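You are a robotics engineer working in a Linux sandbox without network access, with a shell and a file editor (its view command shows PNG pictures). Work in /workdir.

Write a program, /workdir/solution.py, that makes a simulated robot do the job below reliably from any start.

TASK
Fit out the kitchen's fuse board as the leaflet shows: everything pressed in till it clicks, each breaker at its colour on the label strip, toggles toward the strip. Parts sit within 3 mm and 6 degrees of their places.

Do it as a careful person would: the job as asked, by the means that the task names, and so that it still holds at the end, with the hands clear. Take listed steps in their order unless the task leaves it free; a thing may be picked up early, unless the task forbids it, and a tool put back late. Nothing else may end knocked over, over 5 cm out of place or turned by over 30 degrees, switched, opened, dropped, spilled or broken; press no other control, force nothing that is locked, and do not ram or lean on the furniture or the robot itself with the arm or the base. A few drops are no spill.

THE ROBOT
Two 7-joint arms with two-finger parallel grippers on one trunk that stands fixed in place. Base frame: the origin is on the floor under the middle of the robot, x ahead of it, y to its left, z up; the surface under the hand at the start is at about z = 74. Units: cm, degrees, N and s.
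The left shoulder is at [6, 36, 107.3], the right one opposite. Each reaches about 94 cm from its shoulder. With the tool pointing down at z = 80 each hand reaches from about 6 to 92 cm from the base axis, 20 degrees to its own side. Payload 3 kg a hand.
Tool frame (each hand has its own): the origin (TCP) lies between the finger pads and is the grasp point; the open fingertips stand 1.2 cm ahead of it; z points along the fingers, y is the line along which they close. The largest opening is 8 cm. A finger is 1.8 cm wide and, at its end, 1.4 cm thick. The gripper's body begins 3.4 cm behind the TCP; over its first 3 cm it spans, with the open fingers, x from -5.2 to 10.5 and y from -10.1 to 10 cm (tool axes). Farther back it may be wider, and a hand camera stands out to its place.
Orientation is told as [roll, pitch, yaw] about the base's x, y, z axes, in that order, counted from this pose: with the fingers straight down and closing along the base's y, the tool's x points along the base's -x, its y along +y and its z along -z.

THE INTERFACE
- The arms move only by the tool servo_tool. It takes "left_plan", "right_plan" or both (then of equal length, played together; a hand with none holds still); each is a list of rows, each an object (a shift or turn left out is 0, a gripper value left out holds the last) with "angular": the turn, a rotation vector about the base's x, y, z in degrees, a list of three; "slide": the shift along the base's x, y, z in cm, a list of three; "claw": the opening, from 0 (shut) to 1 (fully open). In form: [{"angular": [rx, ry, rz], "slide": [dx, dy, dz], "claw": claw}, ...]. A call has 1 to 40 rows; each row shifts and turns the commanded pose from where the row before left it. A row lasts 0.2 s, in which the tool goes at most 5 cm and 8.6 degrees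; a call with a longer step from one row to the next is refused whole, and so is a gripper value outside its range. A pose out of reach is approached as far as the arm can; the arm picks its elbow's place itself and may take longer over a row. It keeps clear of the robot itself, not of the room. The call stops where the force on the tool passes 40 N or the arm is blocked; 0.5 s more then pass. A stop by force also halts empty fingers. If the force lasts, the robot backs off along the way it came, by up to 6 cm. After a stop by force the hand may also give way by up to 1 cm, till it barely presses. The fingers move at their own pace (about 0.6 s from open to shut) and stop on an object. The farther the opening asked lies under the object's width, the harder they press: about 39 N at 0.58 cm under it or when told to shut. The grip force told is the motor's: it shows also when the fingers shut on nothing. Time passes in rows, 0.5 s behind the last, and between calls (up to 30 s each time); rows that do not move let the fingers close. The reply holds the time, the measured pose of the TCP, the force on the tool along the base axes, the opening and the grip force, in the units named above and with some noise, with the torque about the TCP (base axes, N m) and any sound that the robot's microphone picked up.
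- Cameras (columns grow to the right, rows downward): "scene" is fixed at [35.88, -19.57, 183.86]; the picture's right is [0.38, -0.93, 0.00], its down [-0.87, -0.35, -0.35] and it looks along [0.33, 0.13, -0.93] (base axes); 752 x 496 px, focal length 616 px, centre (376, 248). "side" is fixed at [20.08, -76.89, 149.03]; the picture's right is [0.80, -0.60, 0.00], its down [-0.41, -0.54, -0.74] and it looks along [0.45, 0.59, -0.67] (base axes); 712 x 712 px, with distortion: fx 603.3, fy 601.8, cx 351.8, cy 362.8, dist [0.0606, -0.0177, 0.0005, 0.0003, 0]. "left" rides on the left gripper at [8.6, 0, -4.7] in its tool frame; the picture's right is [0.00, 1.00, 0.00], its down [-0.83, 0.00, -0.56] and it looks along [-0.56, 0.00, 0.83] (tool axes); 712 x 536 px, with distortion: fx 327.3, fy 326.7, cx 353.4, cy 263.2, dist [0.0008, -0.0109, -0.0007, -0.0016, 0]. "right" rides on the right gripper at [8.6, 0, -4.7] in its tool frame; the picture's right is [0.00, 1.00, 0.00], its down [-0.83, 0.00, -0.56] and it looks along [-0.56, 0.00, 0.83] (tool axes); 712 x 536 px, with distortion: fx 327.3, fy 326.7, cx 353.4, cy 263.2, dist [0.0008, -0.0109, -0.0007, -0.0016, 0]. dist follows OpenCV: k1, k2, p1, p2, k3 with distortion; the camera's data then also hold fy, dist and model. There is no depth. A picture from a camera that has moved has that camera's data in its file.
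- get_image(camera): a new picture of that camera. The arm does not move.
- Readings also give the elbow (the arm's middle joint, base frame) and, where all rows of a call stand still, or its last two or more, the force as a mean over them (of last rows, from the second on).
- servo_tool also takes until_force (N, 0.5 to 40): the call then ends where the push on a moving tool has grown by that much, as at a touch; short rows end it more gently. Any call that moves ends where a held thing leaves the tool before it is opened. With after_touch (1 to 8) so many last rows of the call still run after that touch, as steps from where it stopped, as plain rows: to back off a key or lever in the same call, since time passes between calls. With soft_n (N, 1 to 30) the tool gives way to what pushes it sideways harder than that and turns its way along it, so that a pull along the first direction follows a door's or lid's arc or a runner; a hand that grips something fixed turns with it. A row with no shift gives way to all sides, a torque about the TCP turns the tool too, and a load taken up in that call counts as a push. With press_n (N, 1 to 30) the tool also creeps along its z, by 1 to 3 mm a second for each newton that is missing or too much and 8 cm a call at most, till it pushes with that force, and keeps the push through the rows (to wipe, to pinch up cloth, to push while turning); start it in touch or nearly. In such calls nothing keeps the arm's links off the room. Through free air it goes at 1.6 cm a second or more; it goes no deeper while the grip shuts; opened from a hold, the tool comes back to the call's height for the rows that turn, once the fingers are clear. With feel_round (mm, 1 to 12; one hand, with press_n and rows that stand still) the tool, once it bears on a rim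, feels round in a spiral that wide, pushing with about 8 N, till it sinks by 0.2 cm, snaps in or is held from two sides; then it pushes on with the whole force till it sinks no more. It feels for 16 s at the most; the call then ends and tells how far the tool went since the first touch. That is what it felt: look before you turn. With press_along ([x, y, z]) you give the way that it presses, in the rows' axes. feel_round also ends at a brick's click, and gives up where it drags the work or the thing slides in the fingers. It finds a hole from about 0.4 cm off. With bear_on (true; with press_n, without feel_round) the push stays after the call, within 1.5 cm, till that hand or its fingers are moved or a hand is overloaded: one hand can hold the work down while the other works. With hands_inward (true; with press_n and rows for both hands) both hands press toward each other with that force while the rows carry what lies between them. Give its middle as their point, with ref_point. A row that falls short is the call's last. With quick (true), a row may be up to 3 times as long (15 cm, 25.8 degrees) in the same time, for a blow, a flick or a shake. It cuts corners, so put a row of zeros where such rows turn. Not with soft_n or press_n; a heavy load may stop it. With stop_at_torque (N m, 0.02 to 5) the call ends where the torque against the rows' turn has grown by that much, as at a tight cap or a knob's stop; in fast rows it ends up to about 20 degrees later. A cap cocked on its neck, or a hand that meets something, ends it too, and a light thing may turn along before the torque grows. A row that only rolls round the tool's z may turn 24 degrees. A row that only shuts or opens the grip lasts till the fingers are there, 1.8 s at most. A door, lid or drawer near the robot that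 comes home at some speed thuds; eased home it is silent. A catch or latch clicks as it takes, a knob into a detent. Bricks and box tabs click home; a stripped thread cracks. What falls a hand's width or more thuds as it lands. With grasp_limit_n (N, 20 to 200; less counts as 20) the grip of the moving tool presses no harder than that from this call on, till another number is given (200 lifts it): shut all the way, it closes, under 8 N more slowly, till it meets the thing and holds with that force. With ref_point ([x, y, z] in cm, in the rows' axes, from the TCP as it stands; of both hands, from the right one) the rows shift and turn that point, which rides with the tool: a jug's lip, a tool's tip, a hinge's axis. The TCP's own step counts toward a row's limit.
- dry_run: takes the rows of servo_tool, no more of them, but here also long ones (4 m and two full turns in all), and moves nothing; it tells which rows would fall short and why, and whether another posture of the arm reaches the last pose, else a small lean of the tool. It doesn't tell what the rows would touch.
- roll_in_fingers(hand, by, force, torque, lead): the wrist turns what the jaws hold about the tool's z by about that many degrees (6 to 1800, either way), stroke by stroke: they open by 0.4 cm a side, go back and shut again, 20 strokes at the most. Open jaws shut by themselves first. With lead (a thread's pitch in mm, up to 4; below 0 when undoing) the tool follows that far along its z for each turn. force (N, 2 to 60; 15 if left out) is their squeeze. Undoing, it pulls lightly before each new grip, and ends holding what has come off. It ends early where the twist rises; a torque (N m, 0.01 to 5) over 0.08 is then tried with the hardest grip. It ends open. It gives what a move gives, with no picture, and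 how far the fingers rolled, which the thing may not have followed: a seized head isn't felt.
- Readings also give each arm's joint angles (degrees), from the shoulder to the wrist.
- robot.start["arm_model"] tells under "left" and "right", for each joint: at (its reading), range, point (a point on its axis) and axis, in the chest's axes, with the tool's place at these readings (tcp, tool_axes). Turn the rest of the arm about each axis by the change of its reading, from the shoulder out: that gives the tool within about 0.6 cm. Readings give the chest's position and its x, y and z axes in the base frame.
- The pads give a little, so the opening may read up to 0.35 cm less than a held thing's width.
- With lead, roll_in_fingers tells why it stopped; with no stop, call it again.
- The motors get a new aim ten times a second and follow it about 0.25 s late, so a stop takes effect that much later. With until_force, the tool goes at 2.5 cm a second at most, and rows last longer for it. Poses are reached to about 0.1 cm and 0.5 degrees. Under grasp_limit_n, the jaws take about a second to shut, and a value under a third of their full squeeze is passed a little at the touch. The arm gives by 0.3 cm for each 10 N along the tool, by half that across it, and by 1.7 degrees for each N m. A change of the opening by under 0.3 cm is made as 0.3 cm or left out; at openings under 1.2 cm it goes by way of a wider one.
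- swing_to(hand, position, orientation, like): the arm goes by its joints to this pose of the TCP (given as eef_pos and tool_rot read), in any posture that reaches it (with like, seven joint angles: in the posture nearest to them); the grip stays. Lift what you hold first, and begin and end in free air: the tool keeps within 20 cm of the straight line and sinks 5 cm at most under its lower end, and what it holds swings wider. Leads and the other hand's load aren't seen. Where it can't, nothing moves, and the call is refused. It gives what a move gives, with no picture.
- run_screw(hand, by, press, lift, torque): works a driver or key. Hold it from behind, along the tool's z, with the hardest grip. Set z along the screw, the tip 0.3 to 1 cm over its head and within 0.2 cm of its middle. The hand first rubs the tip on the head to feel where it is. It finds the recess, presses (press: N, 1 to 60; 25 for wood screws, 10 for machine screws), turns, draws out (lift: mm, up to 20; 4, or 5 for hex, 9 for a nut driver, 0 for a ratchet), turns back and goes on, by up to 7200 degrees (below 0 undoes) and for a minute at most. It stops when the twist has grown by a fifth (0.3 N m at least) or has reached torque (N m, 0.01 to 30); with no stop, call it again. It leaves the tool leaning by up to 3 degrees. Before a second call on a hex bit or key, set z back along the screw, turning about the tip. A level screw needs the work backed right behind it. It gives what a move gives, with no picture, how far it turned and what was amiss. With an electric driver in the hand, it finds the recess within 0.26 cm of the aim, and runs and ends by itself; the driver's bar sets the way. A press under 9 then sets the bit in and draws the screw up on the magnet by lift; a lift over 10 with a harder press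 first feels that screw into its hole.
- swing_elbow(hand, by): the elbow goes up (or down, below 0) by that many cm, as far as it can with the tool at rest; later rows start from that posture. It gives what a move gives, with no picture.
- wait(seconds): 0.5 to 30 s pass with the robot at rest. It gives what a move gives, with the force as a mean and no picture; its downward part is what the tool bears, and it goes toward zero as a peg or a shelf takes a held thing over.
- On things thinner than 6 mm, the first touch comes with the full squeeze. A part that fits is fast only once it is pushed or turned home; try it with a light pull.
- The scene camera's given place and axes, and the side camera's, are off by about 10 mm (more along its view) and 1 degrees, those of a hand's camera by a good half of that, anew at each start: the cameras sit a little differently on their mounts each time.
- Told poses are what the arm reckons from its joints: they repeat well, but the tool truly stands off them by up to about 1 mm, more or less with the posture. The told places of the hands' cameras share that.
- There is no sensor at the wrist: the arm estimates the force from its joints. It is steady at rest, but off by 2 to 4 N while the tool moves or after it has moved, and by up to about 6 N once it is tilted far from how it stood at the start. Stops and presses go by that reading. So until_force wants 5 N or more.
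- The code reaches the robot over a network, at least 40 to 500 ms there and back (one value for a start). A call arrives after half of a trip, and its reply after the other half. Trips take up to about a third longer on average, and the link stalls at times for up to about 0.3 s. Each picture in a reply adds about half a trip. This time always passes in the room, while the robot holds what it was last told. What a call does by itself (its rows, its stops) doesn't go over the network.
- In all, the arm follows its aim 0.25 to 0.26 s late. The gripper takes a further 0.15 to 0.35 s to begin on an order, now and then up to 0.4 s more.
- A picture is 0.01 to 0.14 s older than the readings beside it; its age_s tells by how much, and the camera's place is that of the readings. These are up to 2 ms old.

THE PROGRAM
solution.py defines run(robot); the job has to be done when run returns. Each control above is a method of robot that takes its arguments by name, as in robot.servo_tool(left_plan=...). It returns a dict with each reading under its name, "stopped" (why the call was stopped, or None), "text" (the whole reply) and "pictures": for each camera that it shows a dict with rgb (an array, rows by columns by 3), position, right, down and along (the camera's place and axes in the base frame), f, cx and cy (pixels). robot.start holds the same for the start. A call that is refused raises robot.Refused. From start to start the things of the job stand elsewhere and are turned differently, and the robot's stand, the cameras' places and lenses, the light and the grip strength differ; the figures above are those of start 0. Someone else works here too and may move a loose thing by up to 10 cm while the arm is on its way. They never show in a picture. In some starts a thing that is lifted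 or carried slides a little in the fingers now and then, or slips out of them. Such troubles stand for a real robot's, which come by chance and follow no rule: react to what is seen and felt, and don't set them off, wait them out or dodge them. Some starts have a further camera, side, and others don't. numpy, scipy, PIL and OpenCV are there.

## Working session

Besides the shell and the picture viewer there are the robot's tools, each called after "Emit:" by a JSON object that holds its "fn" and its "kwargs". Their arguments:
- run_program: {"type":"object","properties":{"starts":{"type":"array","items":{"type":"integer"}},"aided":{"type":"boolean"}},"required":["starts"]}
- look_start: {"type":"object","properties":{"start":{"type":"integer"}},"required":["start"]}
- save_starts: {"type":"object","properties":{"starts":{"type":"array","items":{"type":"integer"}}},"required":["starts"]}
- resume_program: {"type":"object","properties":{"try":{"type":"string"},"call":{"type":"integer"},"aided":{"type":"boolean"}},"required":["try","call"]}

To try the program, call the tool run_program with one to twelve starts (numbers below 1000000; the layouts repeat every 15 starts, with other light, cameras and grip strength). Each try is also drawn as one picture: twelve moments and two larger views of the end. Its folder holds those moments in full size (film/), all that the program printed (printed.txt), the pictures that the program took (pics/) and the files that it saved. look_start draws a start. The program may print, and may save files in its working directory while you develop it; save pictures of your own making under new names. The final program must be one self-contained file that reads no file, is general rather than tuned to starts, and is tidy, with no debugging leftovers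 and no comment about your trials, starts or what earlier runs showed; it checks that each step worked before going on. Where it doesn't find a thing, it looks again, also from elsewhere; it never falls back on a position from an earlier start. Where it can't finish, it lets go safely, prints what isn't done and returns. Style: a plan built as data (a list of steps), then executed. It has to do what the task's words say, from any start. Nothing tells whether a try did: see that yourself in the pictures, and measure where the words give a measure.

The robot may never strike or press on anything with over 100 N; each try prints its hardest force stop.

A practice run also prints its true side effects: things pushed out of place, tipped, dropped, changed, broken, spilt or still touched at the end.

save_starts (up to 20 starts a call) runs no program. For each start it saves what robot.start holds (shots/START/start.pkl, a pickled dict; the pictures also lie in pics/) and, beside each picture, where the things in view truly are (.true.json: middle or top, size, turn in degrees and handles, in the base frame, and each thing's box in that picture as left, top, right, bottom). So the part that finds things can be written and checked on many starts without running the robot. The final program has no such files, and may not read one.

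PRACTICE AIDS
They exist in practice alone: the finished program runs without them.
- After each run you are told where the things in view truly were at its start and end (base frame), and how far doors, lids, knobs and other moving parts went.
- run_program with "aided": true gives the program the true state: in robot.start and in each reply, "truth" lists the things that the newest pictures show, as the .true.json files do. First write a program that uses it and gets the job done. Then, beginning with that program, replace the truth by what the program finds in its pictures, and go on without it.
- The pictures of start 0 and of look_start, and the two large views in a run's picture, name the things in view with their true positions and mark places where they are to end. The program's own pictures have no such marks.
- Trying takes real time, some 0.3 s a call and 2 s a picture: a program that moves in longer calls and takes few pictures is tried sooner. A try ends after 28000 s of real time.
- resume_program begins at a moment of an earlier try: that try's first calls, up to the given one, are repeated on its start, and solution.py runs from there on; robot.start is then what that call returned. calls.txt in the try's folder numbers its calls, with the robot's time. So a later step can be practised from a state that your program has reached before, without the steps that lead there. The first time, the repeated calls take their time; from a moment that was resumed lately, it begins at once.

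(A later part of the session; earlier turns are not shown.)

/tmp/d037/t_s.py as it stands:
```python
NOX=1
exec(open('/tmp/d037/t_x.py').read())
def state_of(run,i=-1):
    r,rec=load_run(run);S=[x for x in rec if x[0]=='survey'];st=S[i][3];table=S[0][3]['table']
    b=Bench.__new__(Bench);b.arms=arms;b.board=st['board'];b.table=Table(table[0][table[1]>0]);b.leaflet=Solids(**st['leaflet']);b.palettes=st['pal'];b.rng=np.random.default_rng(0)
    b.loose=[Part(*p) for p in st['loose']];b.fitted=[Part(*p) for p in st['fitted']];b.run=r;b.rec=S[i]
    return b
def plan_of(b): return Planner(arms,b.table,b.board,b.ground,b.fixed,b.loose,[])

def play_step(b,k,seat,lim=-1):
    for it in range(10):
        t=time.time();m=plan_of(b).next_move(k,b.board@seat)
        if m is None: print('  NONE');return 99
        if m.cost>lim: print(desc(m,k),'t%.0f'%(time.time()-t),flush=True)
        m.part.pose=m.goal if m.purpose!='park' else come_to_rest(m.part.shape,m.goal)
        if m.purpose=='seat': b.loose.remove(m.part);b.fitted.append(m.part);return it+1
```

```bash
cd /workdir; cat src/80_job.py; cat dev/t_w2.py dev/t_s.py dev/t_drop.py dev/lib.py
```

```text
# ----------------------------------------------------------------- the job

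BAR_COLOURS = ("green", "blue", "blue")  # from left to right, as the leaflet shows them


@dataclass
class Step:
    """A kind of part to be pressed into a seat, which is a pose in the board's frame."""
    kind: str
    seat: np.ndarray
    place: str


def make_plan(labels):
    """The leaflet's steps in its order: grommets, bars, then the modules from left to right."""
    rows = list(zip(ROW_YS, ("left", "middle", "right"), BAR_COLOURS))
    return ([Step("grommet", frame((HOLE_X, y, FLOOR - 0.75)), f"{name} hole") for y, name, _ in rows]
            + [Step(f"{colour} bar", frame((RIB_X, y, FLOOR)), f"{name} rib") for y, name, colour in rows]
            + [Step(f"{colour} module", frame((RAIL_X, y, FLOOR + 0.2)), f"label {number} of the strip")
               for number, (colour, y) in enumerate(labels, 1)])


class Fitter:
    """Carries out steps: takes parts, brings them over and presses them home."""

    def __init__(self, bench):
        self.bench, self.shunned, self.doubted = bench, [], []

    @property
    def planner(self):
        bench = self.bench
        return Planner(bench.arms, bench.table, bench.board, bench.ground, bench.fixed, bench.loose, self.shunned)

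    def choose(self, step):
        """The easiest next move toward a step that the arm can really make."""
        bench = self.bench
        if all(part.kind != step.kind for part in bench.loose):
            raise Trouble(f"no {step.kind} was found")
        for _ in range(8):
            move = self.planner.next_move(step.kind, bench.board @ step.seat)
            if not move:
                break
            bench.make_room_for(move.arm)
            taking, leaving = move.ends
            way = raised(taking, 10), taking, raised(taking, 10), raised(leaving, 10), leaving
            if move.arm.can_follow(*way):
                return move
            self.shunned.append((move.arm, leaving if move.arm.can_follow(*way[:3]) else taking))
        raise Trouble(f"no grip on the {step.kind} was found")

    def reach(self, move):
        """Brings the open hand over the part and looks at it; returns whether the move still suits its pose."""
        arm, part, planned = move.arm, move.part, move.part.pose
        arm.open(move.opening)
        self.bench.travel(arm, part.pose @ move.approach)
        if not self.bench.check_place(arm, part) and all(np.linalg.norm(part.centre - p) > 0.5 for p in self.doubted):
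            self.doubted.append(part.centre)
            raise Trouble(f"the {part.kind} is not where it was seen")
        return np.linalg.norm((part.pose - planned)[:3] * (4, 4, 4, 1)) < 0.8

    def take(self, move):
        arm, part = move.arm, move.part
        tool = part.pose @ move.approach
        arm.go(raised(tool, arm.pose[2, 3] - tool[2, 3]), within=0.15)
        if not arm.lower(tool, stride=0.5):
            arm.go(tool, within=0.15, until_force=8)
        elif arm.pose[2, 3] - tool[2, 3] > 0.35:
            raise Trouble(f"the hand met something on its way down to the {part.kind}")
        arm.open(0)
        part.pose = arm.pose @ np.linalg.inv(move.grip)
        if abs(arm.reading("opening") - move.width) > 0.45:
            raise Trouble(f"the fingers did not close on the {part.kind} as they should")
        arm.open(arm.reading("opening") - 0.3)  # jaws that drive on would shoot a slipping part away

    def drag(self, move):
        arm, (start, end) = move.arm, move.ends
        arm.go(raised(start, arm.pose[2, 3] - start[2, 3]), within=0.15)
        if arm.lower(raised(start, 0.6), stride=0.5) or not arm.lower(raised(start, -0.8)):
            raise Trouble(f"the fingertips did not meet the top of the {move.part.kind}")
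        arm.drag((end - start)[:3, 3] * (1, 1, 0))
        arm.lift()
        self.bench.find_again(move.part, move.goal)

    def sight(self, move):
        """Measures the hold and the goal in one picture; returns the goal."""
        if not move.arm.holding:
            raise Trouble("the part left the fingers")
        bench = self.bench
        view = bench.look(move.arm)
        move.grip = bench.check_hold(move.arm, view, move.part, move.grip)
        if move.purpose != "seat":
            return move.goal
        held = move.part.shape.solids.at(move.arm.pose @ np.linalg.inv(move.grip))
        return bench.check_seat(view, move.goal, (solids_of(bench.fitted + bench.loose) + held).grown(0.2))

    def set_down(self, move):
        arm = move.arm
        self.bench.carry(move, move.goal @ move.grip)
        tool = self.sight(move) @ move.grip
        arm.go(raised(tool, arm.pose[2, 3] - tool[2, 3]))
        if not (arm.lower(raised(tool, 0.6), stride=0.5) or arm.lower(raised(tool, -0.8))):
            raise Trouble(f"the {move.part.kind} did not meet the table")
        arm.open(move.width + 1.6)
        arm.lift()
        move.part.pose = move.goal
        if not move.part.level:
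            self.bench.find_again(move.part, come_to_rest(move.part.shape, move.goal))

    def hook(self, move):
        """Draws the catch in with the held module, and puts that back where it stood."""
        arm, origin = move.arm, move.part.pose
        self.bench.carry(move, move.goal @ move.grip)
        tool = self.sight(move) @ move.grip
        arm.go(raised(tool, arm.pose[2, 3] - tool[2, 3]), within=0.15)
        arm.lower(raised(tool, -0.15))
        if arm.pose[2, 3] - tool[2, 3] > 0.35:
            raise Trouble(f"the {move.part.kind} did not go over the {move.catch.kind}")
        arm.follow(np.array([arm.pose, move.pull @ arm.pose]), stride=0.4, until_force=15)
        arm.lift()
        move.catch.pose = move.pull @ move.catch.pose
        self.set_down(replace(move, goal=origin))
        self.bench.find_again(move.catch, move.catch.pose)

    def push_on_top(self, move):
        """Lets go of a part that sits in its seat, and presses on its top with the shut fingertips."""
        arm, top = move.arm, apply(move.goal, move.part.shape.hull[:, 2].max() * UP)
        arm.open(move.width + 1.6)
        arm.lift()
        arm.open(0)
        tips = apply(arm.pose, [(x, 0, 1.2) for x in (-0.9, 0.9)])
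        tool = frame(top - tips[tips[:, 2].argmin()]) @ arm.pose
        arm.go(raised(tool, 1.5), within=0.15, until_force=12)
        arm.lower(raised(tool, -0.3))
        arm.press()

    def press_home(self, move):
        arm, is_module = move.arm, move.part.sort == "module"
        aside, hover = frame((0, -0.4 * is_module, 0)), 2.8 if is_module else 1.5
        self.bench.carry(move, move.goal @ aside @ move.grip)
        tool = self.sight(move) @ aside @ move.grip
        arm.go(raised(tool, arm.pose[2, 3] - tool[2, 3]), within=0.15)
        arm.lower(raised(tool, hover), stride=0.5)
        for _ in range(3):
            tool = self.sight(move) @ frame((0, -0.03 * is_module, 0)) @ move.grip
            arm.clicked = False
            arm.go(raised(tool, hover), within=0.05, until_force=12)
            arm.lower(raised(tool, -0.1))
            if arm.pose[2, 3] - tool[2, 3] > 0.3:
                arm.feel()
            miss = arm.pose[:3, 3] - tool[:3, 3]
            if miss[2] < 0.45 and np.hypot(*miss[:2]) < 0.6:
                arm.press()
                if not arm.clicked and move.part.kind == "grommet":
                    self.push_on_top(move)
            if arm.clicked:
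                arm.open(move.width + 1.6 if arm.holding else 0)
                arm.lift()
                self.bench.loose.remove(move.part)
                self.bench.fitted.append(Part(move.part.kind, move.goal))
                return
            arm.lift()
            if not arm.holding:
                break
        raise Trouble(f"the {move.part.kind} did not click")

    def let_go(self, move):
        """Puts a part that is still held down on a free place of the table, and gets the hand clear."""
        arm = move.arm
        if arm.holding and np.linalg.norm((arm.pose - move.ends[0])[:3, 3]) > 1:
            with suppress(Trouble):
                self.bench.carry(move, self.planner.refuge(move).ends[1])
            with suppress(Trouble):
                if arm.holding:
                    arm.lower(raised(arm.pose, TABLE_Z - arm.pose[2, 3]), stride=0.4)
        arm.open(max(move.width + 1.6, arm.reading("opening")))
        with suppress(Trouble):
            arm.go(raised(arm.pose, max(TABLE_Z + 14 - arm.pose[2, 3], 0)))

    def carry_out(self, step, kinds):
        """Makes moves till the step's part is home. After any trouble, the parts of these kinds are sought anew."""
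        actions = {"seat": self.press_home, "park": self.set_down, "drag": self.drag, "hook": self.hook}
        troubles, unsure, self.shunned, self.doubted = 0, False, [], []
        for _ in range(30):
            move = None
            try:
                if unsure:
                    self.bench.survey(kinds)
                    unsure = False
                move = self.choose(step)
                if not self.reach(move):
                    continue
                if move.purpose != "drag":
                    self.take(move)
                actions[move.purpose](move)
                if move.purpose == "seat":
                    return
            except Trouble as trouble:
                troubles += 1 if move else 3
                if move:
                    self.shunned += [(move.arm, tool) for tool in move.ends[:1 if move.purpose == "seat" else 2]]
                    self.let_go(move)
                    self.bench.loose = [part for part in self.bench.loose if part is not move.part]
                if troubles > 11:
                    raise
                print(f"{step.place}: {trouble}; looking again.")
                unsure = True
        raise Trouble("too many moves were needed")


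def run(robot):
    bench, plan = Bench(robot), None
    try:
        views = bench.find_board()
        bench.learn_room(views)
        plan = make_plan(bench.read_labels(views))
        bench.survey([step.kind for step in plan], views)
        fitter = Fitter(bench)
        while plan:
            fitter.carry_out(plan[0], [step.kind for step in plan])
            plan.pop(0)
        print("All parts clicked home.")
    except Trouble as trouble:
        undone = "; ".join(f"{step.kind} at {step.place}" for step in plan) if plan else "everything"
        print(f"Stopped: {trouble}. Not fitted: {undone}.")
    with suppress(Trouble):
        bench.make_room_for(None)
exec(open('/workdir/dev/t_s.py').read())
def why(pl,p,N=10):
    g=GRIPS[p.kind];T=g.at(p.pose,True);print(p.kind,p.centre,yaw_of(p.pose));print(p.pose)
    for a in arms:
        st=a.stretch(T);tw=a.bearing(T)[2]
        ok=np.isfinite(g.costs)&np.isfinite(a.strain(T))&(abs(T[...,2,1])<.7)
        if not ok.any(): continue
        idx=np.argwhere(ok);h=hand_at(T[ok],g.openings[ok],np.broadcast_to(g.widths,ok.shape)[ok]);h=h.grown(np.tile(0.2*(FINGER_SIDES==0),ok.sum())[:,None]);fa=a.forearm(T[ok])
        G=lambda o:np.c_[h.gaps(o,3).reshape(ok.sum(),-1),fa.gaps(o,3).reshape(ok.sum(),-1)]
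        gr,fx,al=G(pl.ground),G(pl.fixed),G(solids_of(q for q in pl.parts if q is not p))
        good=np.flatnonzero(gr.min(1)>=.08);print(a.side,ok.sum(),len(good))
        for k in good[np.argsort(-(np.minimum(fx.min(1),.5)+.1*np.minimum(al.min(1),.5))[good])][:N]:
            i,j=idx[k];box=(h[k*10:k*10+10]+fa[k*3:k*3+3])[[fx[k].argmin()]];o=pl.fixed.gaps(box,3).argmin()
            print('  ',i,'w%.2f tilt %.0f st %.1f twist %.0f'%(g.widths[j],tilt_of(T[i,j]),st[i,j],tw[i,j]),g.tools[0,j,:3,3].round(1),'z',T[i,j,:3,2].round(2),'fixed %.2f (box %d vs %s) loose %.1f'%(fx[k].min(),fx[k].argmin(),pl.fixed.mid[o].round(1),al[k].min()))
if __name__=='__main__':
    b=state_of(sys.argv[1],int(sys.argv[2]));p=next(q for q in b.loose if not q.standing);pl=plan_of(b);why(pl,p)
    print('taking',pl.taking(p).min(),'hardship',pl.hardship(p,p.pose));t=time.time()
    print([ (round(m.cost),m.goal[:2,3].round()) for m in pl.drags(p)],time.time()-t)
    print('overlap',p.shape.solids.grown(-.2).at(p.pose).gaps(pl.obstacles(p),0))
NOX=1
exec(open('/workdir/dev/t_x.py').read())
def state_of(run,i=-1):
    r,rec=load_run(run);S=[x for x in rec if x[0]=='survey'];st=S[i][3];table=S[0][3]['table']
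    b=Bench.__new__(Bench);b.arms=arms;b.board=st['board'];b.table=Table(table[0][table[1]>0]);b.leaflet=Solids(**st['leaflet']);b.palettes=st['pal'];b.rng=np.random.default_rng(0)
    b.loose=[Part(*p) for p in st['loose']];b.fitted=[Part(*p) for p in st['fitted']];b.run=r;b.rec=S[i]
    return b
def plan_of(b): return Planner(arms,b.table,b.board,b.ground,b.fixed,b.loose,[])

def play_step(b,k,seat,lim=-1):
    for it in range(10):
        t=time.time();m=plan_of(b).next_move(k,b.board@seat)
        if m is None: print('  NONE');return 99
        if m.cost>lim: print(desc(m,k),'t%.0f'%(time.time()-t),flush=True)
        m.part.pose=m.goal if m.purpose!='park' else come_to_rest(m.part.shape,m.goal)
        if m.purpose=='seat': b.loose.remove(m.part);b.fitted.append(m.part);return it+1
NOMAIN=1
NOX=1
exec(open('/workdir/dev/t_x.py').read())
for seed in eval(sys.argv[1]):
    rng=np.random.default_rng(seed);s=int(rng.integers(30,45));B=C[s][0];S=steps();n=int(rng.choice([0,1,2,3,4,5,3,4,5]+list(range(6,19,2))))
    parts=[Part(k,p@HALF_TURN if abs(yaw_of(p))>90 else p) for k,p in F[s][0]];fitted=[]
    for k,seat in S[:n+1]:
        p=min((p for p in parts if p.kind==k),key=lambda p:np.linalg.norm(p.centre-B[:3,3]))
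        if len(fitted)<n: parts.remove(p);p.pose=B@seat;fitted.append(p)
    pl=planner(s,parts,fitted);o=p.centre.copy();g=(B@seat)[:3,3]
    turns={'grommet':[(0,180,0),(0,180,0),(0,90,0),(0,53,0),(0,0,0)],'bar':[(0,90,0),(0,-90,0),(0,90,0),(0,180,0)],'module':[(90,0,0),(-90,0,0),(90,0,0),(0,90,0),(0,180,0)]}[k.split()[-1]]
    t_=turns[rng.integers(len(turns))]
    for _ in range(500):
        c=o+(g-o)*rng.uniform(0,1.1)+rng.normal(size=3)*3;T=on_table(p.shape,(flat(*c[:2],rng.uniform(0,360))@frame(turn=t_))[None])[0]
        l=apply(np.linalg.inv(B),apply(T,p.shape.centre));tray=abs(l[0])<11 and abs(l[1])<17
        if tray: T=raised(T,FLOOR)
        if p.shape.solids.at(T).gaps(pl.obstacles(p)+pl.ground[1:],1).min()>-.01: break
    p.pose=T;out=[];t=time.time();parts[:]=[q for q in parts if q is p or q.kind!=k]
    if len(sys.argv)>2:
        print(seed,t_,l[:2].round());why(pl,p,2);tk=pl.taking(p,*parts);se=1.5*pl.ease(k,B@seat,pl.obstacles(p))+GRIPS[k].pressing;st=pl.stops(p,[tk,se]);D={}
        print('free taking',tk.min((1,2)),'real',pl.taking(p).min((1,2)))
        for pose,lv,rt in st:
            key=(tuple(apply(pose,p.shape.centre)[:2].round()),round(np.degrees(np.arccos(min(1,pose[2,2])))))
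            D[key]=np.minimum(D.get(key,np.inf),np.r_[(lv.min(1)+tk.min(1)).min(1),lv.min((1,2))])
        for key in sorted(D):
            if key[1] in (15,90): print('  ',np.array(key[0]),key[1],D[key].round())
        continue
    r=solve_step(s,parts,fitted,k,B@seat,out,-1)
    print(seed,s,k,t_,'tray'*int(tray),l[:2].round(),'moves',r,'t%.0f'%(time.time()-t),flush=True)
    if r>4: print('\n'.join(out[:4]))
import glob,pickle,time,json,sys,os
for f in sorted(glob.glob('/workdir/src/[1-8]*.py')): exec(compile(open(f).read(),f,'exec'))
def toolpose(o,h):
    T=frame(o[h+'_eef_pos']);T[:3,:3]=Rotation.from_euler('xyz',o[h+'_tool_rot'],degrees=True).as_matrix()@np.diag([-1.,1,-1]);return T
def lv(f,cam):
    d=pickle.load(open(f,'rb'))
    own=NOTHING if cam=='scene' else hand_at(toolpose(d['o'],cam),d['o'][cam+'_opening'])[:6].grown(0.2)
    v=View(cam,d['pic'],own);v.o=d['o'];v.name=os.path.basename(f)[:-4];return v
def rundir(s): return sorted(glob.glob('/workdir/runs/01[01]_start%d'%s))[-1]
def survey(s):
    r=rundir(s)
    return lv(r+'/s0.pkl','scene'),[lv(r+'/r%d.pkl'%i,'right') for i in range(7)],[lv(r+'/l%d.pkl'%i,'left') for i in range(7)]
def draw(v,things,blockers=NOTHING,sc=1,col=(0,255,0)):
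    im=cv2.resize(np.ascontiguousarray(v.rgb[:,:,::-1]),None,fx=sc,fy=sc,interpolation=cv2.INTER_CUBIC)
    for shape,pose in things:
        P=apply(pose,shape.outline[:,0]);k=(((shape.outline[:,2:]@pose[:3,:3].T)*(v.eye-P)[:,None]).sum(2)>=0).all(1)
        k&=v.sees(P,blockers+shape.core.at(pose))
        for q in v.project(P[k]): cv2.circle(im,tuple(int(round(a)) for a in ((q+.5)*sc-.5)),0 if sc<2 else 1,col,-1)
    return im if v.camera=='scene' else np.ascontiguousarray(im[::-1,::-1])
def sheet(ims,cols,out='/workdir/v/a.png'):
    H=max(i.shape[0] for i in ims);W=max(i.shape[1] for i in ims)
    ims=[cv2.copyMakeBorder(i,0,H-i.shape[0],0,W-i.shape[1],0) for i in ims]
    while len(ims)%cols: ims.append(ims[0]*0)
    cv2.imwrite(out,np.vstack([np.hstack(ims[k:k+cols]) for k in range(0,len(ims),cols)]))
np.set_printoptions(precision=3,suppress=True,linewidth=200)
NAMES={'cable grommet':'grommet','green earth bar':'green bar','blue neutral bar':'blue bar','red main switch':'red module','black trip switch':'black module','white blank':'white module'}
def kind_of(n): return NAMES.get(n) or (n.split()[0]+' module' if n.endswith('breaker') else None)
def truth(s):
    T=json.load(open('/workdir/shots/%d/pics/000_scene.true.json'%(s%15)))['things']
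    A=[t for v in pickle.load(open(rundir(s)+'/truth.pk','rb')).values() if v for t in v]+T
    out=[]
    for t in A:
        k=kind_of(t['name'])
        if k and not any(np.hypot(*(p[:2,3]-t['centre'][:2]))<.5 for _,p in out): out.append((k,flat(*t['centre'][:2],t['yaw']+90)))
    return out
def calsurvey(s):
    S,R,L=survey(s);B,err=pickle.load(open('/workdir/dev/cal.pk','rb'))[s]
    for v in R+L: v.correct(err[v.camera])
    return S,R,L,B
def load_run(r):
    r=glob.glob('/workdir/runs/%s*'%r)[0];return r,pickle.load(open(r+'/rec.pk','rb'))
def rv(r,d):
    if isinstance(r,tuple): r=r[0]
    fs=sorted((f for f in glob.glob(r+'/pics/*.png') if '/000_' not in f),key=lambda f:int(os.path.basename(f).split('_')[0]))
    cs=[int(l.split()[0]) for l in open(r+'/calls.txt') if 'get_image' in l];f=fs[cs.index(d['call'])]
    v=View(d['camera'],dict(d['pic'],rgb=cv2.imread(f)[:,:,::-1].copy()),Solids(**d['own']));v.pose=d['pose']@frame(np.array((0,-.56,.83))*.06*(os.path.basename(r)<'016'));v.call=d['call'];v.own.mid=v.own.mid+(os.path.basename(r)<'016')*.3*v.own.axes[:,:,1]*FINGER_SIDES[:len(v.own),None];v.truth=d['truth'];return v
def crop(v,things,pt,half=110,sc=3,cols=((0,255,0),(0,0,255),(255,0,255)),blockers=NOTHING,txt=''):
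    u,w=v.project(pt).round().astype(int);x0,y0=max(0,min(u-half,712-2*half)),max(0,min(w-half,536-2*half))
    im=cv2.resize(np.ascontiguousarray(v.rgb[y0:y0+2*half,x0:x0+2*half,::-1]),None,fx=sc,fy=sc,interpolation=cv2.INTER_CUBIC)
    im=(255*(im/255.)**.7).astype(np.uint8)
    for (shape,pose),col in zip(things,cols):
        P=apply(pose,shape.outline[:,0]);k=(((shape.outline[:,2:]@pose[:3,:3].T)*(v.eye-P)[:,None]).sum(2)>=0).all(1)
        k&=v.sees(P,blockers+shape.core.at(pose))
        for q in v.project(P[k]): cv2.circle(im,tuple(int(round(a)) for a in ((q-(x0,y0)+.5)*sc-.5)),1,col,-1)
    im=np.ascontiguousarray(im[::-1,::-1]);cv2.putText(im,'%d %s'%(getattr(v,'call',0),txt),(4,18),0,.6,(0,255,255),2);return im
def tour_of(run,n=14):
    r=glob.glob('/workdir/runs/%s*'%run)[0]
    fs=sorted((f for f in glob.glob(r+'/pics/*.png') if '/000_' not in f and ('left' in f or 'right' in f)),key=lambda f:int(os.path.basename(f).split('_')[0]))[:n]
    out=[]
    for f in fs:
        j=json.load(open(f[:-3]+'json'));j['rgb']=cv2.imread(f)[:,:,::-1].copy()
        v=View('left' if 'left' in f else 'right',j)
        cam=frame(CAMERA_IN_TOOL);cam[:3,:3]=Rotation.from_matrix(np.array([(0,1,0),(-.83,0,-.56),(-.56,0,.83)]).T).as_matrix()
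        v.own=hand_at(v.told@np.linalg.inv(cam),8.6)[:6].grown(.2);out.append(v)
    return out
```

```bash
cd /workdir; export OMP_NUM_THREADS=1; time python3 dev/t_w2.py 043_start1241 -1; cat src/40_find.py
```

```text
orange module [ 81.428 -11.751  77.858] 174.92802642099332
[[-0.916 -0.344  0.206 80.679]
 [-0.278  0.173 -0.945 -8.316]
 [ 0.289 -0.923 -0.254 78.783]
 [ 0.     0.     0.     1.   ]]
right 24 19
   0 w6.20 tilt 15 st 71.1 twist 130 [ 0.6 -0.7  3.5] z [-0.09  0.24 -0.97] fixed -0.24 (box 1 vs [ 83.2 -17.   76. ]) loose 3.0
   0 w6.20 tilt 15 st 71.1 twist -50 [ 0.6 -0.7  3.5] z [-0.09  0.24 -0.97] fixed -0.24 (box 0 vs [ 83.2 -17.   76. ]) loose 3.0
   0 w4.62 tilt 19 st 63.2 twist 127 [ 3.8 -0.8  2.3] z [ 0.16  0.29 -0.94] fixed -0.44 (box 1 vs [ 78.6 -17.   77.7]) loose 3.0
   0 w4.62 tilt 19 st 63.2 twist -53 [ 3.8 -0.8  2.3] z [ 0.16  0.29 -0.94] fixed -0.44 (box 0 vs [ 78.6 -17.   77.7]) loose 3.0
   0 w4.62 tilt 23 st 61.9 twist -54 [ 3.8 -0.8  2.3] z [ 0.24  0.3  -0.92] fixed -0.48 (box 0 vs [ 78.6 -17.   77.7]) loose 3.0
   0 w4.62 tilt 23 st 61.9 twist 126 [ 3.8 -0.8  2.3] z [ 0.24  0.3  -0.92] fixed -0.48 (box 1 vs [ 78.6 -17.   77.7]) loose 3.0
   0 w4.62 tilt 27 st 60.7 twist 126 [ 3.9 -0.8  2.3] z [ 0.33  0.31 -0.89] fixed -0.51 (box 1 vs [ 78.6 -17.   77.7]) loose 3.0
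   0 w4.62 tilt 31 st 59.7 twist 125 [ 3.9 -0.8  2.3] z [ 0.4   0.32 -0.86] fixed -0.54 (box 1 vs [ 78.6 -17.   77.7]) loose 3.0
   0 w4.62 tilt 27 st 60.7 twist -54 [ 3.9 -0.8  2.3] z [ 0.33  0.31 -0.89] fixed -0.80 (box 8 vs [ 70.4 -12.5  82.7]) loose 3.0
   0 w4.62 tilt 35 st 59.0 twist 124 [ 3.9 -0.8  2.3] z [ 0.48  0.32 -0.81] fixed -1.10 (box 8 vs [ 71.5 -12.5  81.4]) loose 3.0
left 2 1
   0 w4.62 tilt 59 st 71.4 twist 97 [3.8 0.  2.3] z [ 0.8   0.31 -0.52] fixed -2.83 (box 6 vs [ 71.5 -12.5  81.4]) loose 3.0
taking inf hardship 207.23267
[] 0.12381601333618164
overlap [0. 0. 0. 0. 0.]
# ---------------------------------------------------------- finding things

# Material, then mean and spread of (redness, yellowness, lightness) as logarithms relative to the tray's floor.
COLOURS = (("grey", (0.06, 0.09, -0.7), (0.04, 0.05, 0.2)), ("grey", (0, -0.01, -0.2), (0.025, 0.04, 0.25)),
           ("black", (0.06, 0.07, -1.5), (0.06, 0.08, 0.25)), ("black", (0, -0.03, -1.1), (0.03, 0.04, 0.2)),
           ("red", (0.85, 0.5, -0.35), (0.2, 0.13, 0.3)), ("orange", (0.5, 0.95, -0.3), (0.08, 0.22, 0.3)),
           ("green", (-0.5, 0.2, -0.8), (0.18, 0.14, 0.35)), ("blue", (-0.22, -0.52, -0.8), (0.1, 0.18, 0.35)),
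           ("blue", (-0.03, -0.25, -1.2), (0.07, 0.09, 0.35)),
           ("purple", (0.3, -0.38, -0.55), (0.08, 0.1, 0.35)), ("brass", (0.1, 0.8, -0.7), (0.2, 0.25, 0.4)))
# The turns from upright at which each sort of part can lie on a level surface.
RESTS = {"grommet": [(0, turn, 0) for turn in (0, 53, 90, 180)],
         "bar": [(0, turn, 0) for turn in (0, 90, -90, 180)],
         "module": [(0, 0, 0), (90, 0, 0), (-90, 0, 0), (0, 90, 0), (0, -90, 0), (0, 180, 0)]}
HALF_TURN = frame(turn=(0, 0, 180))
# The first steps of a search, as shift and turn, for a part that lies level and for one that may lean.
LEVEL_SPREAD, FREE_SPREAD = np.array([(0.6, 0.6, 0, 0, 0, 10), (0.6, 0.6, 0.3, 10, 10, 10)])


@dataclass(eq=False)
class Part:
    kind: str
    pose: np.ndarray
    quality: float = 1.0

    @property
    def shape(self):
        return SHAPES[self.kind]

    @property
    def sort(self):
        return self.kind.split()[-1]

    @property
    def solids(self):
        return self.shape.solids.at(self.pose)

    @property
    def centre(self):
        return apply(self.pose, self.shape.centre)

    @property
    def has_toggle(self):
        return self.sort == "module" and self.kind != "white module"

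    @property
    def height(self):
        """Of its lowest point, over the table."""
        return self.pose[2, 3] - on_table(self.shape, self.pose[None])[0, 2, 3]

    @property
    def level(self):
        """Flat on any of its sides."""
        return abs(self.pose[2, :3]).max() > 0.995

    @property
    def standing(self):
        return self.pose[2, 2] > 0.995


def solids_of(parts):
    return sum((part.solids for part in parts), NOTHING)


def hues(rgb, white):
    red, green, blue = np.moveaxis(np.log(rgb / white + 0.03), -1, 0)
    return np.stack([red - green, (red + green) / 2 - blue, np.maximum(np.maximum(red, green), blue)], -1)


def learn_palette(views, board, labels=()):
    """One camera's white, which is that of the tray's floor, and the colours with those of table and labels added."""
    def typical(local):
        points = apply(board, local.reshape(-1, 3))
        seen = [view.project(points)[view.sees(points, BOARD.solids.at(board))] for view in views]
        colours = [view.sample(pixels[None])[0] for view, pixels in zip(views, seen) if len(pixels)]
        return np.median(np.concatenate(colours), 0)

    white = typical(ground_grid((0, 7), (-14, 14), FLOOR + 0.05, 0.5))
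    table = hues(typical(ground_grid((-17, 15), (-45, 45), 0, 1)), white)
    colours = [*COLOURS, ("wood", table + (0.01, 0.02, -0.1), (0.04, 0.06, 0.28))]
    for colour in {colour for colour, _ in labels} - {"white"}:
        label = hues(typical(np.array([(STRIP_X, y, RIM + 0.15) for name, y in labels if name == colour])), white)
        colours.append((colour, label - (0, 0, 0.15), (0.03, 0.04, 0.2) + 0.12 * abs(label) * (1, 1, 0)))
    return white, colours


def material_chances(rgb, palette):
    """For each material, how likely each colour is to be of it."""
    white, colours = palette
    colour = hues(rgb, white).astype(np.float32)
    chances = np.zeros((len(MATERIALS),) + colour.shape[:-1], np.float32)
    for name, mean, spread in colours:
        distance = (((colour - np.float32(mean)) / np.float32(spread)) ** 2) @ np.ones(3, np.float32)
        chances[MATERIALS.index(name)] += (1 + distance / 6) ** -4.5 / np.prod(spread)
    return chances / (chances.sum(0) + 0.2)


def edge_field(rgb):
    """How near each pixel is to an edge, as a complex number whose angle is twice that of the edge's normal."""
    across, down = (cv2.Sobel(np.log(rgb.mean(2) + 0.03), -1, *order) * 625 for order in ((1, 0), (0, 1)))
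    doubled = (across + 1j * down) ** 2
    edges = (cv2.Canny(np.int16(across), np.int16(down), 60, 120, L2gradient=True) > 0) * doubled / (abs(doubled) + 1e4)
    return np.complex64(sum(1.25 * blur * ndimage.gaussian_filter(edges, blur) for blur in (1.2, 3)))


class Evidence:
    """A picture's materials and edges through an ideal lens, and what the things found so far explain of them."""

    def __init__(self, view, palette):
        self.view, self.eye = view, view.eye
        self.width, self.height = view.size // 2
        lens = np.diag([*view.focal / 2, 1])
        lens[:2, 2] = view.centre / 2
        self.focal = lens[0, 0]
        self.matrix = lens @ np.linalg.inv(view.pose)[:3]
        v, u = np.indices((self.height, self.width))
        self.rays = (np.stack([u, v, np.ones_like(u)], -1) @ np.linalg.inv(self.matrix[:, :3]).T).astype(np.float32)
        rgb = view.sample(view.project(self.eye + self.rays))
        self.chances, self.edges = material_chances(rgb, palette), edge_field(rgb)
        self.lightness = hues(rgb, palette[0])[..., 2]
        self.explained = self.chances[WOOD].copy()
        self.depth = np.full(u.shape, 1e3, np.float32)
        self.depth[[0, -1]] = self.depth[:, [0, -1]] = 0
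        self.explain(view.own)

    def explain(self, solids, materials=None):
        """Draws known solids in. Without materials, they account for whatever is seen there."""
        for i in range(len(solids.mid)):
            corners = solids[[i]].corners() @ self.matrix[:, :3].T + self.matrix[:, 3]
            if corners[:, 2].max() < 1:
                continue
            pixels = corners[:, :2] / corners[:, 2:] if corners[:, 2].min() > 0.1 else np.diag(self.view.size)
            (u0, v0), (u1, v1) = np.clip([pixels.min(0), pixels.max(0) + 2], 0, 1e4).astype(int)
            patch = np.s_[v0:v1, u0:u1]
            depth = solids[[i]].entry(self.eye, self.rays[patch].reshape(-1, 3)).reshape(self.depth[patch].shape)
            nearer = depth < self.depth[patch]
            self.depth[patch][nearer] = depth[nearer]
            if materials is None:
                self.explained[patch][nearer], self.edges[patch][nearer] = 1, 0
            else:
                self.explained[patch][nearer] = self.chances[materials[i]][patch][nearer]

    def locate(self, projected):
        """Flat pixel indices of points given as (u * depth, v * depth, depth), and whether they show."""
        depth = np.maximum(projected[2], 0.01)
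        u = np.clip(projected[0] / depth + 0.5, 0, self.width - 1).astype(np.int32)
        v = np.clip(projected[1] / depth + 0.5, 0, self.height - 1).astype(np.int32)
        index = v * self.width + u
        return index, (depth < self.depth.take(index) + 0.3) & (depth > 1)

    def gain(self, index, materials):
        return self.chances.take(index + materials * self.depth.size) - self.explained.take(index)

    def weigh(self, points):
        """Flat pixel indices of points, and how much this picture counts there."""
        projected = np.float32(self.matrix[:, :3]) @ np.float32(points.T) + np.float32(self.matrix[:, 3:])
        index, shows = self.locate(projected)
        return index, shows * np.minimum(1, self.focal / np.maximum(projected[2], 1) / 6) ** 2


def agreement(shape, poses, evidence, every=1):
    """For each pose, how much better the pictures' colours and edges are explained with the shape there."""
    points, normals = np.float32(shape.skin[::every].transpose(1, 2, 0))
    creases, tangents, *faces = np.float32(shape.creases.transpose(1, 2, 0))
    sums, sizes = np.zeros((2, len(poses))), 1e-3
    for seen in evidence:
        turns, shifts = np.split(np.float32(seen.matrix @ poses).transpose(1, 0, 2), [3], 2)
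        toward = np.einsum("nij,ni->nj", poses[:, :3, :3], seen.eye - poses[:, :3, 3]) - shape.centre
        toward = np.float32(unit(toward) * min(1, seen.focal / np.linalg.norm(toward[0]) / 6) ** 2)
        index, shows = seen.locate(turns @ points + shifts)
        colours = np.maximum(toward @ normals, 0), shows, seen.gain(index, shape.skin_materials[::every])
        projected, onward = turns @ creases + shifts, turns @ tangents
        index, shows = seen.locate(projected)
        right, down = onward[:2] * projected[2] - projected[:2] * onward[2]
        doubled = (down + 1j * right) ** 2
        facing = (np.maximum(*(toward @ face for face in faces)) > 0) * np.linalg.norm(toward[0])
        edges = facing, shows, (seen.edges.take(index) * doubled).real / (abs(doubled) + 1)
        sums += np.array([(facing * shows * gain).sum(1) for facing, shows, gain in (colours, edges)])
        sizes += np.array([(facing * (0.2 + 0.8 * shows)).sum(1) for facing, shows, _ in (colours, edges)])
    return np.dot((1, 0.7), sums / sizes)


def votes(evidence, points, value):
    """The pictures' weighted mean of value(picture, pixel indices) at each of a grid of points."""
    total, weights = 0.0, 0.15
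    for seen in evidence:
        index, weight = seen.weigh(points.reshape(-1, 3))
        total, weights = total + weight * value(seen, index), weights + weight
    return (total / weights).reshape(points.shape[:-1])


def on_table(shape, poses):
    """The poses lowered or raised till the shape rests on the table."""
    lying = abs(poses[:, 2, :3]) * shape.solids.half[:, None]
    drop = np.where(shape.solids.round[:, None], np.hypot(lying[..., 0], lying[..., 1]) + lying[..., 2], lying.sum(2))
    rested = poses.copy()
    rested[:, 2, 3] = TABLE_Z - (shape.solids.mid @ poses[:, 2, :3].T - drop).min(0)
    return rested


def come_to_rest(shape, pose):
    """Where a part ends when it is let go on the table with a slight lean."""
    up = pose[:3, abs(pose[2, :3]).argmax()]
    lean = np.cross(up * np.sign(up[2]), UP)
    turn = unit(lean) * np.degrees(np.arcsin(np.linalg.norm(lean)))
    return on_table(shape, nudged(pose, (0, 0, 0, *turn), apply(pose, shape.centre))[None])[0]


class Relief:
    """The height of whatever a part could lie on, over a grid on the table."""

    def __init__(self, grid, solids):
        self.corner, self.cell = grid[0, 0, :2], 0.25
        fine = ground_grid(*zip(self.corner, grid[-1, -1, :2]), TABLE_Z, self.cell)
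        sky, depth = fine.mean((0, 1)) + 1e4 * UP, 1.0
        for i in range(len(solids)):
            depth = np.minimum(depth, solids[[i]].entry(sky, fine.reshape(-1, 3) - sky))
        self.heights = sky[2] - 1e4 * depth.reshape(fine.shape[:2])

    def under(self, points):
        cells = (points[..., :2] - self.corner) / self.cell + 0.5
        cells = np.clip(cells, 0, np.array(self.heights.shape) - 1).astype(int)
        return self.heights[cells[..., 0], cells[..., 1]]

    def lay(self, shape, poses):
        """The poses lowered or raised till the shape touches what is under it."""
        points = shape.hull @ poses[:, :3, :3].transpose(0, 2, 1) + poses[:, None, :3, 3]
        return raised(poses, (self.under(points) - points[..., 2]).max(1, keepdims=True))


def climb(shape, poses, evidence, spread, rng, rounds=6, keep=20, relief=None):
    """Random hill climbing from the best of many poses; returns the poses reached, best first."""
    poses = poses[np.argsort(-agreement(shape, poses, evidence, 2))[:keep]]
    for size in np.geomspace(1, 0.2, rounds):
        changes = rng.normal(size=(len(poses), 24, 6)) * spread * size * (np.arange(24) > 0)[:, None]
        centres = poses[:, :3, :3] @ shape.centre + poses[:, :3, 3]
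        trials = nudged(poses[:, None], changes, centres[:, None]).reshape(-1, 4, 4)
        trials = relief.lay(shape, trials) if relief else trials
        merit = agreement(shape, trials, evidence).reshape(len(poses), -1)
        best = trials[24 * np.arange(len(poses)) + merit.argmax(1)]
        poses = best[np.argsort(-merit.max(1))][:max(4, len(poses) * 3 // 4)]
    return poses


def refine(shape, pose, views, blockers, spread, reaches=(0.5, 0.3, 0.2, 0.15)):
    """The pose fitted to the pictures' edges, and the share of the outline that was found."""
    pivot, spread = apply(pose, shape.centre), np.maximum(spread, 1e-4)
    values, share = fit_outline(shape, views, lambda v: nudged(pose, v, pivot), spread, reaches, blockers)
    return nudged(pose, values, pivot), share


class Table:
    """The part of the table's top that holds these points, as a solid and as a grid."""

    def __init__(self, points):
        (x, y), (length, width), yaw = cv2.minAreaRect(np.float32(points[:, :2]))
        self.top = Solids.of([(-length / 2, length / 2, -width / 2, width / 2, -3, 0)]).at(flat(x, y, yaw))
        self.grid = ground_grid(*np.c_[points.min(0), points.max(0)][:2], TABLE_Z, 0.5)

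    def margin(self, points):
        """How far each point lies inside the edge."""
        return (self.top.half[0] - abs((points - self.top.mid[0]) @ self.top.axes[0]))[..., :2].min(-1)


def find_table(evidence, board):
    x, y = board[:2, 3]
    grid = ground_grid((x - 35, x + 28), (y - 64, y + 64), TABLE_Z, 0.5)
    wood = votes(evidence, grid, lambda seen, index: seen.chances[WOOD].take(index)) > 0.5
    return Table(grid[ndimage.binary_opening(wood, np.ones((9, 9)))])


def find_leaflet(evidence, board, rng):
    """The solids of the leaflet that leans behind the board, and of its foot."""
    changes = rng.uniform((8, -30, 0, 0, 0, -40), (35, 30, 0, 0, 0, 40), (4000, 6))
    pose = climb(LEAFLET, nudged(board, changes) @ LEAFLET_LEAN, evidence, (2, 2, 0, 0, 0, 4), rng)[0]
    views = [seen.view for seen in evidence]
    pose, _ = refine(LEAFLET, pose, views, NOTHING, (1, 1, 0.1, 0.5, 0.5, 2), (2, 1.5, 1, 0.6, 0.4))
    if agreement(LEAFLET, pose[None], evidence)[0] < 0.3:
        return NOTHING
    return LEAFLET.solids.at(pose) + LEAFLET_FOOT.at(flat(*pose[:2, 3], yaw_of(pose)))


def toggle_lead(part, views, blockers):
    """Above 0 if a module's toggle looks to be where its pose has it, below 0 if at the other end."""
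    toggle, merits = part.shape.solids[-1], []
    marks = toggle.mid + np.outer(np.linspace(-0.6, 0.6, 5), toggle.half * (0, 1, 0))
    dark = MATERIALS[part.shape.materials[-1]] == "black"
    clear = [view for view in views
             if view.sees(apply(part.pose, np.r_[marks, marks * (-1, 1, 1)]), blockers + part.solids[:2]).all()]
    for pose in (part.pose, part.pose @ HALF_TURN):
        edges = [view.edges_near(part.shape, pose, blockers, 0.1) for view in views]
        strength = np.concatenate([found[3][apply(np.linalg.inv(pose), found[0])[:, 2] > 6.65] for found in edges])
        shade = sum(np.log(view.sample(view.project(apply(pose, marks))[None]).mean() + 0.03) for view in clear)
        merits.append(np.minimum(strength / 0.03, 1).sum() / (len(strength) + 5) - 0.1 * dark * shade)
    return merits[0] - merits[1]


def settle(part, evidence, blockers, spread):
    """The part fitted to the edges, turned the way round that the pictures show, and rated."""
    views = [seen.view for seen in evidence]
    if not views:
        return Part(part.kind, part.pose, 0.0)
    pose, _ = refine(part.shape, part.pose, views, blockers, spread)
    reverse = toggle_lead(Part(part.kind, pose), views, blockers) < 0 if part.has_toggle else pose[0, 0] < 0
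    pose, share = refine(part.shape, pose @ HALF_TURN if reverse else pose, views, blockers, spread, (0.2, 0.15))
    merits = {kind: agreement(shape, pose[None], evidence)[0] for kind, shape in SHAPES.items()
              if np.allclose(shape.solids.half[0], part.shape.solids.half[0])}
    other_colour = max(merits.values()) > merits[part.kind] + 0.02
    fitted = Part(part.kind, pose, share * merits[part.kind])
    no_room = fitted.height < -0.35 or blockers.contains(fitted.centre[None])[0]
    return replace(fitted, quality=0.0) if other_colour or no_room else fitted


def best_views(evidence, point, count=5):
    worth = [seen.weigh(point + 1.5 * CORNERS)[1].mean() for seen in evidence]
    return [evidence[i] for i in np.argsort(worth)[::-1][:count] if worth[i] > 0]


def likely_places(kind, evidence, points, count):
    """The points, out of layers of a grid, where a kind's own colour stands out most and is not yet explained."""
    heat = votes(evidence, points, lambda seen, index: seen.gain(index, SHAPES[kind].materials[0]))
    heat = ndimage.gaussian_filter(heat, (0, 1, 1)) - ndimage.gaussian_filter(heat.clip(0), (0, 8, 8))
    places = []
    while len(places) < count and heat.max() > 0.05:
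        places.append(points.reshape(-1, 3)[heat.argmax()])
        heat[np.linalg.norm(points - places[-1], axis=-1) < 4] = 0
    return places


def poses_near(shape, place, rest, rng, lean=0):
    """Random poses of a shape, lying at or near a rest, with its anchor near a place."""
    leans, yaws = rng.normal(size=(800, 3)) * lean, rng.uniform(-180, 180, (800, 1)) * UP
    poses = frame(turn=leans) @ frame(turn=yaws) @ frame(turn=rest)
    poses[:, :3, 3] = place + rng.normal(size=(800, 3)) * 0.7 - poses[:, :3, :3] @ shape.anchor
    return poses


def fit_standing(kind, place, evidence, blockers, rng):
    """The best match near a place for a part that stands on the table."""
    shape, near = SHAPES[kind], best_views(evidence, place)
    poses = climb(shape, on_table(shape, poses_near(shape, place, (0, 0, 0), rng)), near, LEVEL_SPREAD, rng, 5, 8)
    return settle(Part(kind, poses[0]), near, blockers, LEVEL_SPREAD / 2)


def fit_anyhow(kind, place, evidence, blockers, rng, relief):
    """The best match near a place for a part that may have fallen over, or else may lean on something."""
    shape, near, fits = SHAPES[kind], best_views(evidence, place), []
    for rest, leaning in itertools.product(RESTS[kind.split()[-1]], (False, True)):
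        spread = FREE_SPREAD if leaning else LEVEL_SPREAD
        poses = relief.lay(shape, poses_near(shape, place, rest, rng, 25 * leaning))
        poses = climb(shape, poses, near, spread, rng, 6 + 3 * leaning, 8, relief)
        part = settle(Part(kind, poses[0]), near, blockers, spread / 2)
        fits.append((part.quality * (1 - 0.15 * leaning), part))
    return max(fits, key=lambda fit: fit[0])[1]


def comb_board(kind, board, evidence, blockers, rng, relief):
    """The best match anywhere on the board, where a grey part shows little but its edges."""
    shape, near, starts = SHAPES[kind], best_views(evidence, board[:3, 3], 8), []
    for rest, x, y in itertools.product(RESTS[kind.split()[-1]], range(-9, 10, 3), range(-15, 16, 3)):
        poses = relief.lay(shape, poses_near(shape, apply(board, (x, y, 0)), rest, rng, 15))
        starts.append(poses[agreement(shape, poses, near, 8).argmax()])
    pose = climb(shape, np.array(starts), near, FREE_SPREAD, rng, 12, 150)[0]
    return settle(Part(kind, pose), best_views(evidence, pose[:3, 3]), blockers, FREE_SPREAD / 2)


def read_strip(evidence, board):
    """The colours on the label strip from left to right, each with the middle of its place; [] if unreadable."""
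    places = PITCH * (7.5 - np.arange(16))
    points = apply(board, [[(STRIP_X, y + shift, RIM + 0.1) for shift in (-0.4, 0, 0.4)] for y in places])
    colours = list(MODULE_UNITS)
    chances = {colour: votes(evidence, points, lambda seen, index: seen.chances[material].take(index)).mean(1)
               for colour in colours for material in SHAPES[f"{colour} module"].materials[:1]}
    dark = votes(evidence, points, lambda seen, index: seen.lightness.take(index)).mean(1) < -0.5
    chances["black"], chances["white"] = (chances["black"] + chances["white"]) * np.array([dark, ~dark])
    seen, labels = [colours[i] for i in np.argmax(list(chances.values()), 0)], []
    while seen:
        colour, units, first = seen[0], MODULE_UNITS[seen[0]], 16 - len(seen)
        if seen[:units] != [colour] * units:
            return []
        labels.append((colour, places[first:first + units].mean()))
        seen = seen[units:]
    return labels
real	0m1.546s
user	0m1.173s
sys	0m0.190s
```

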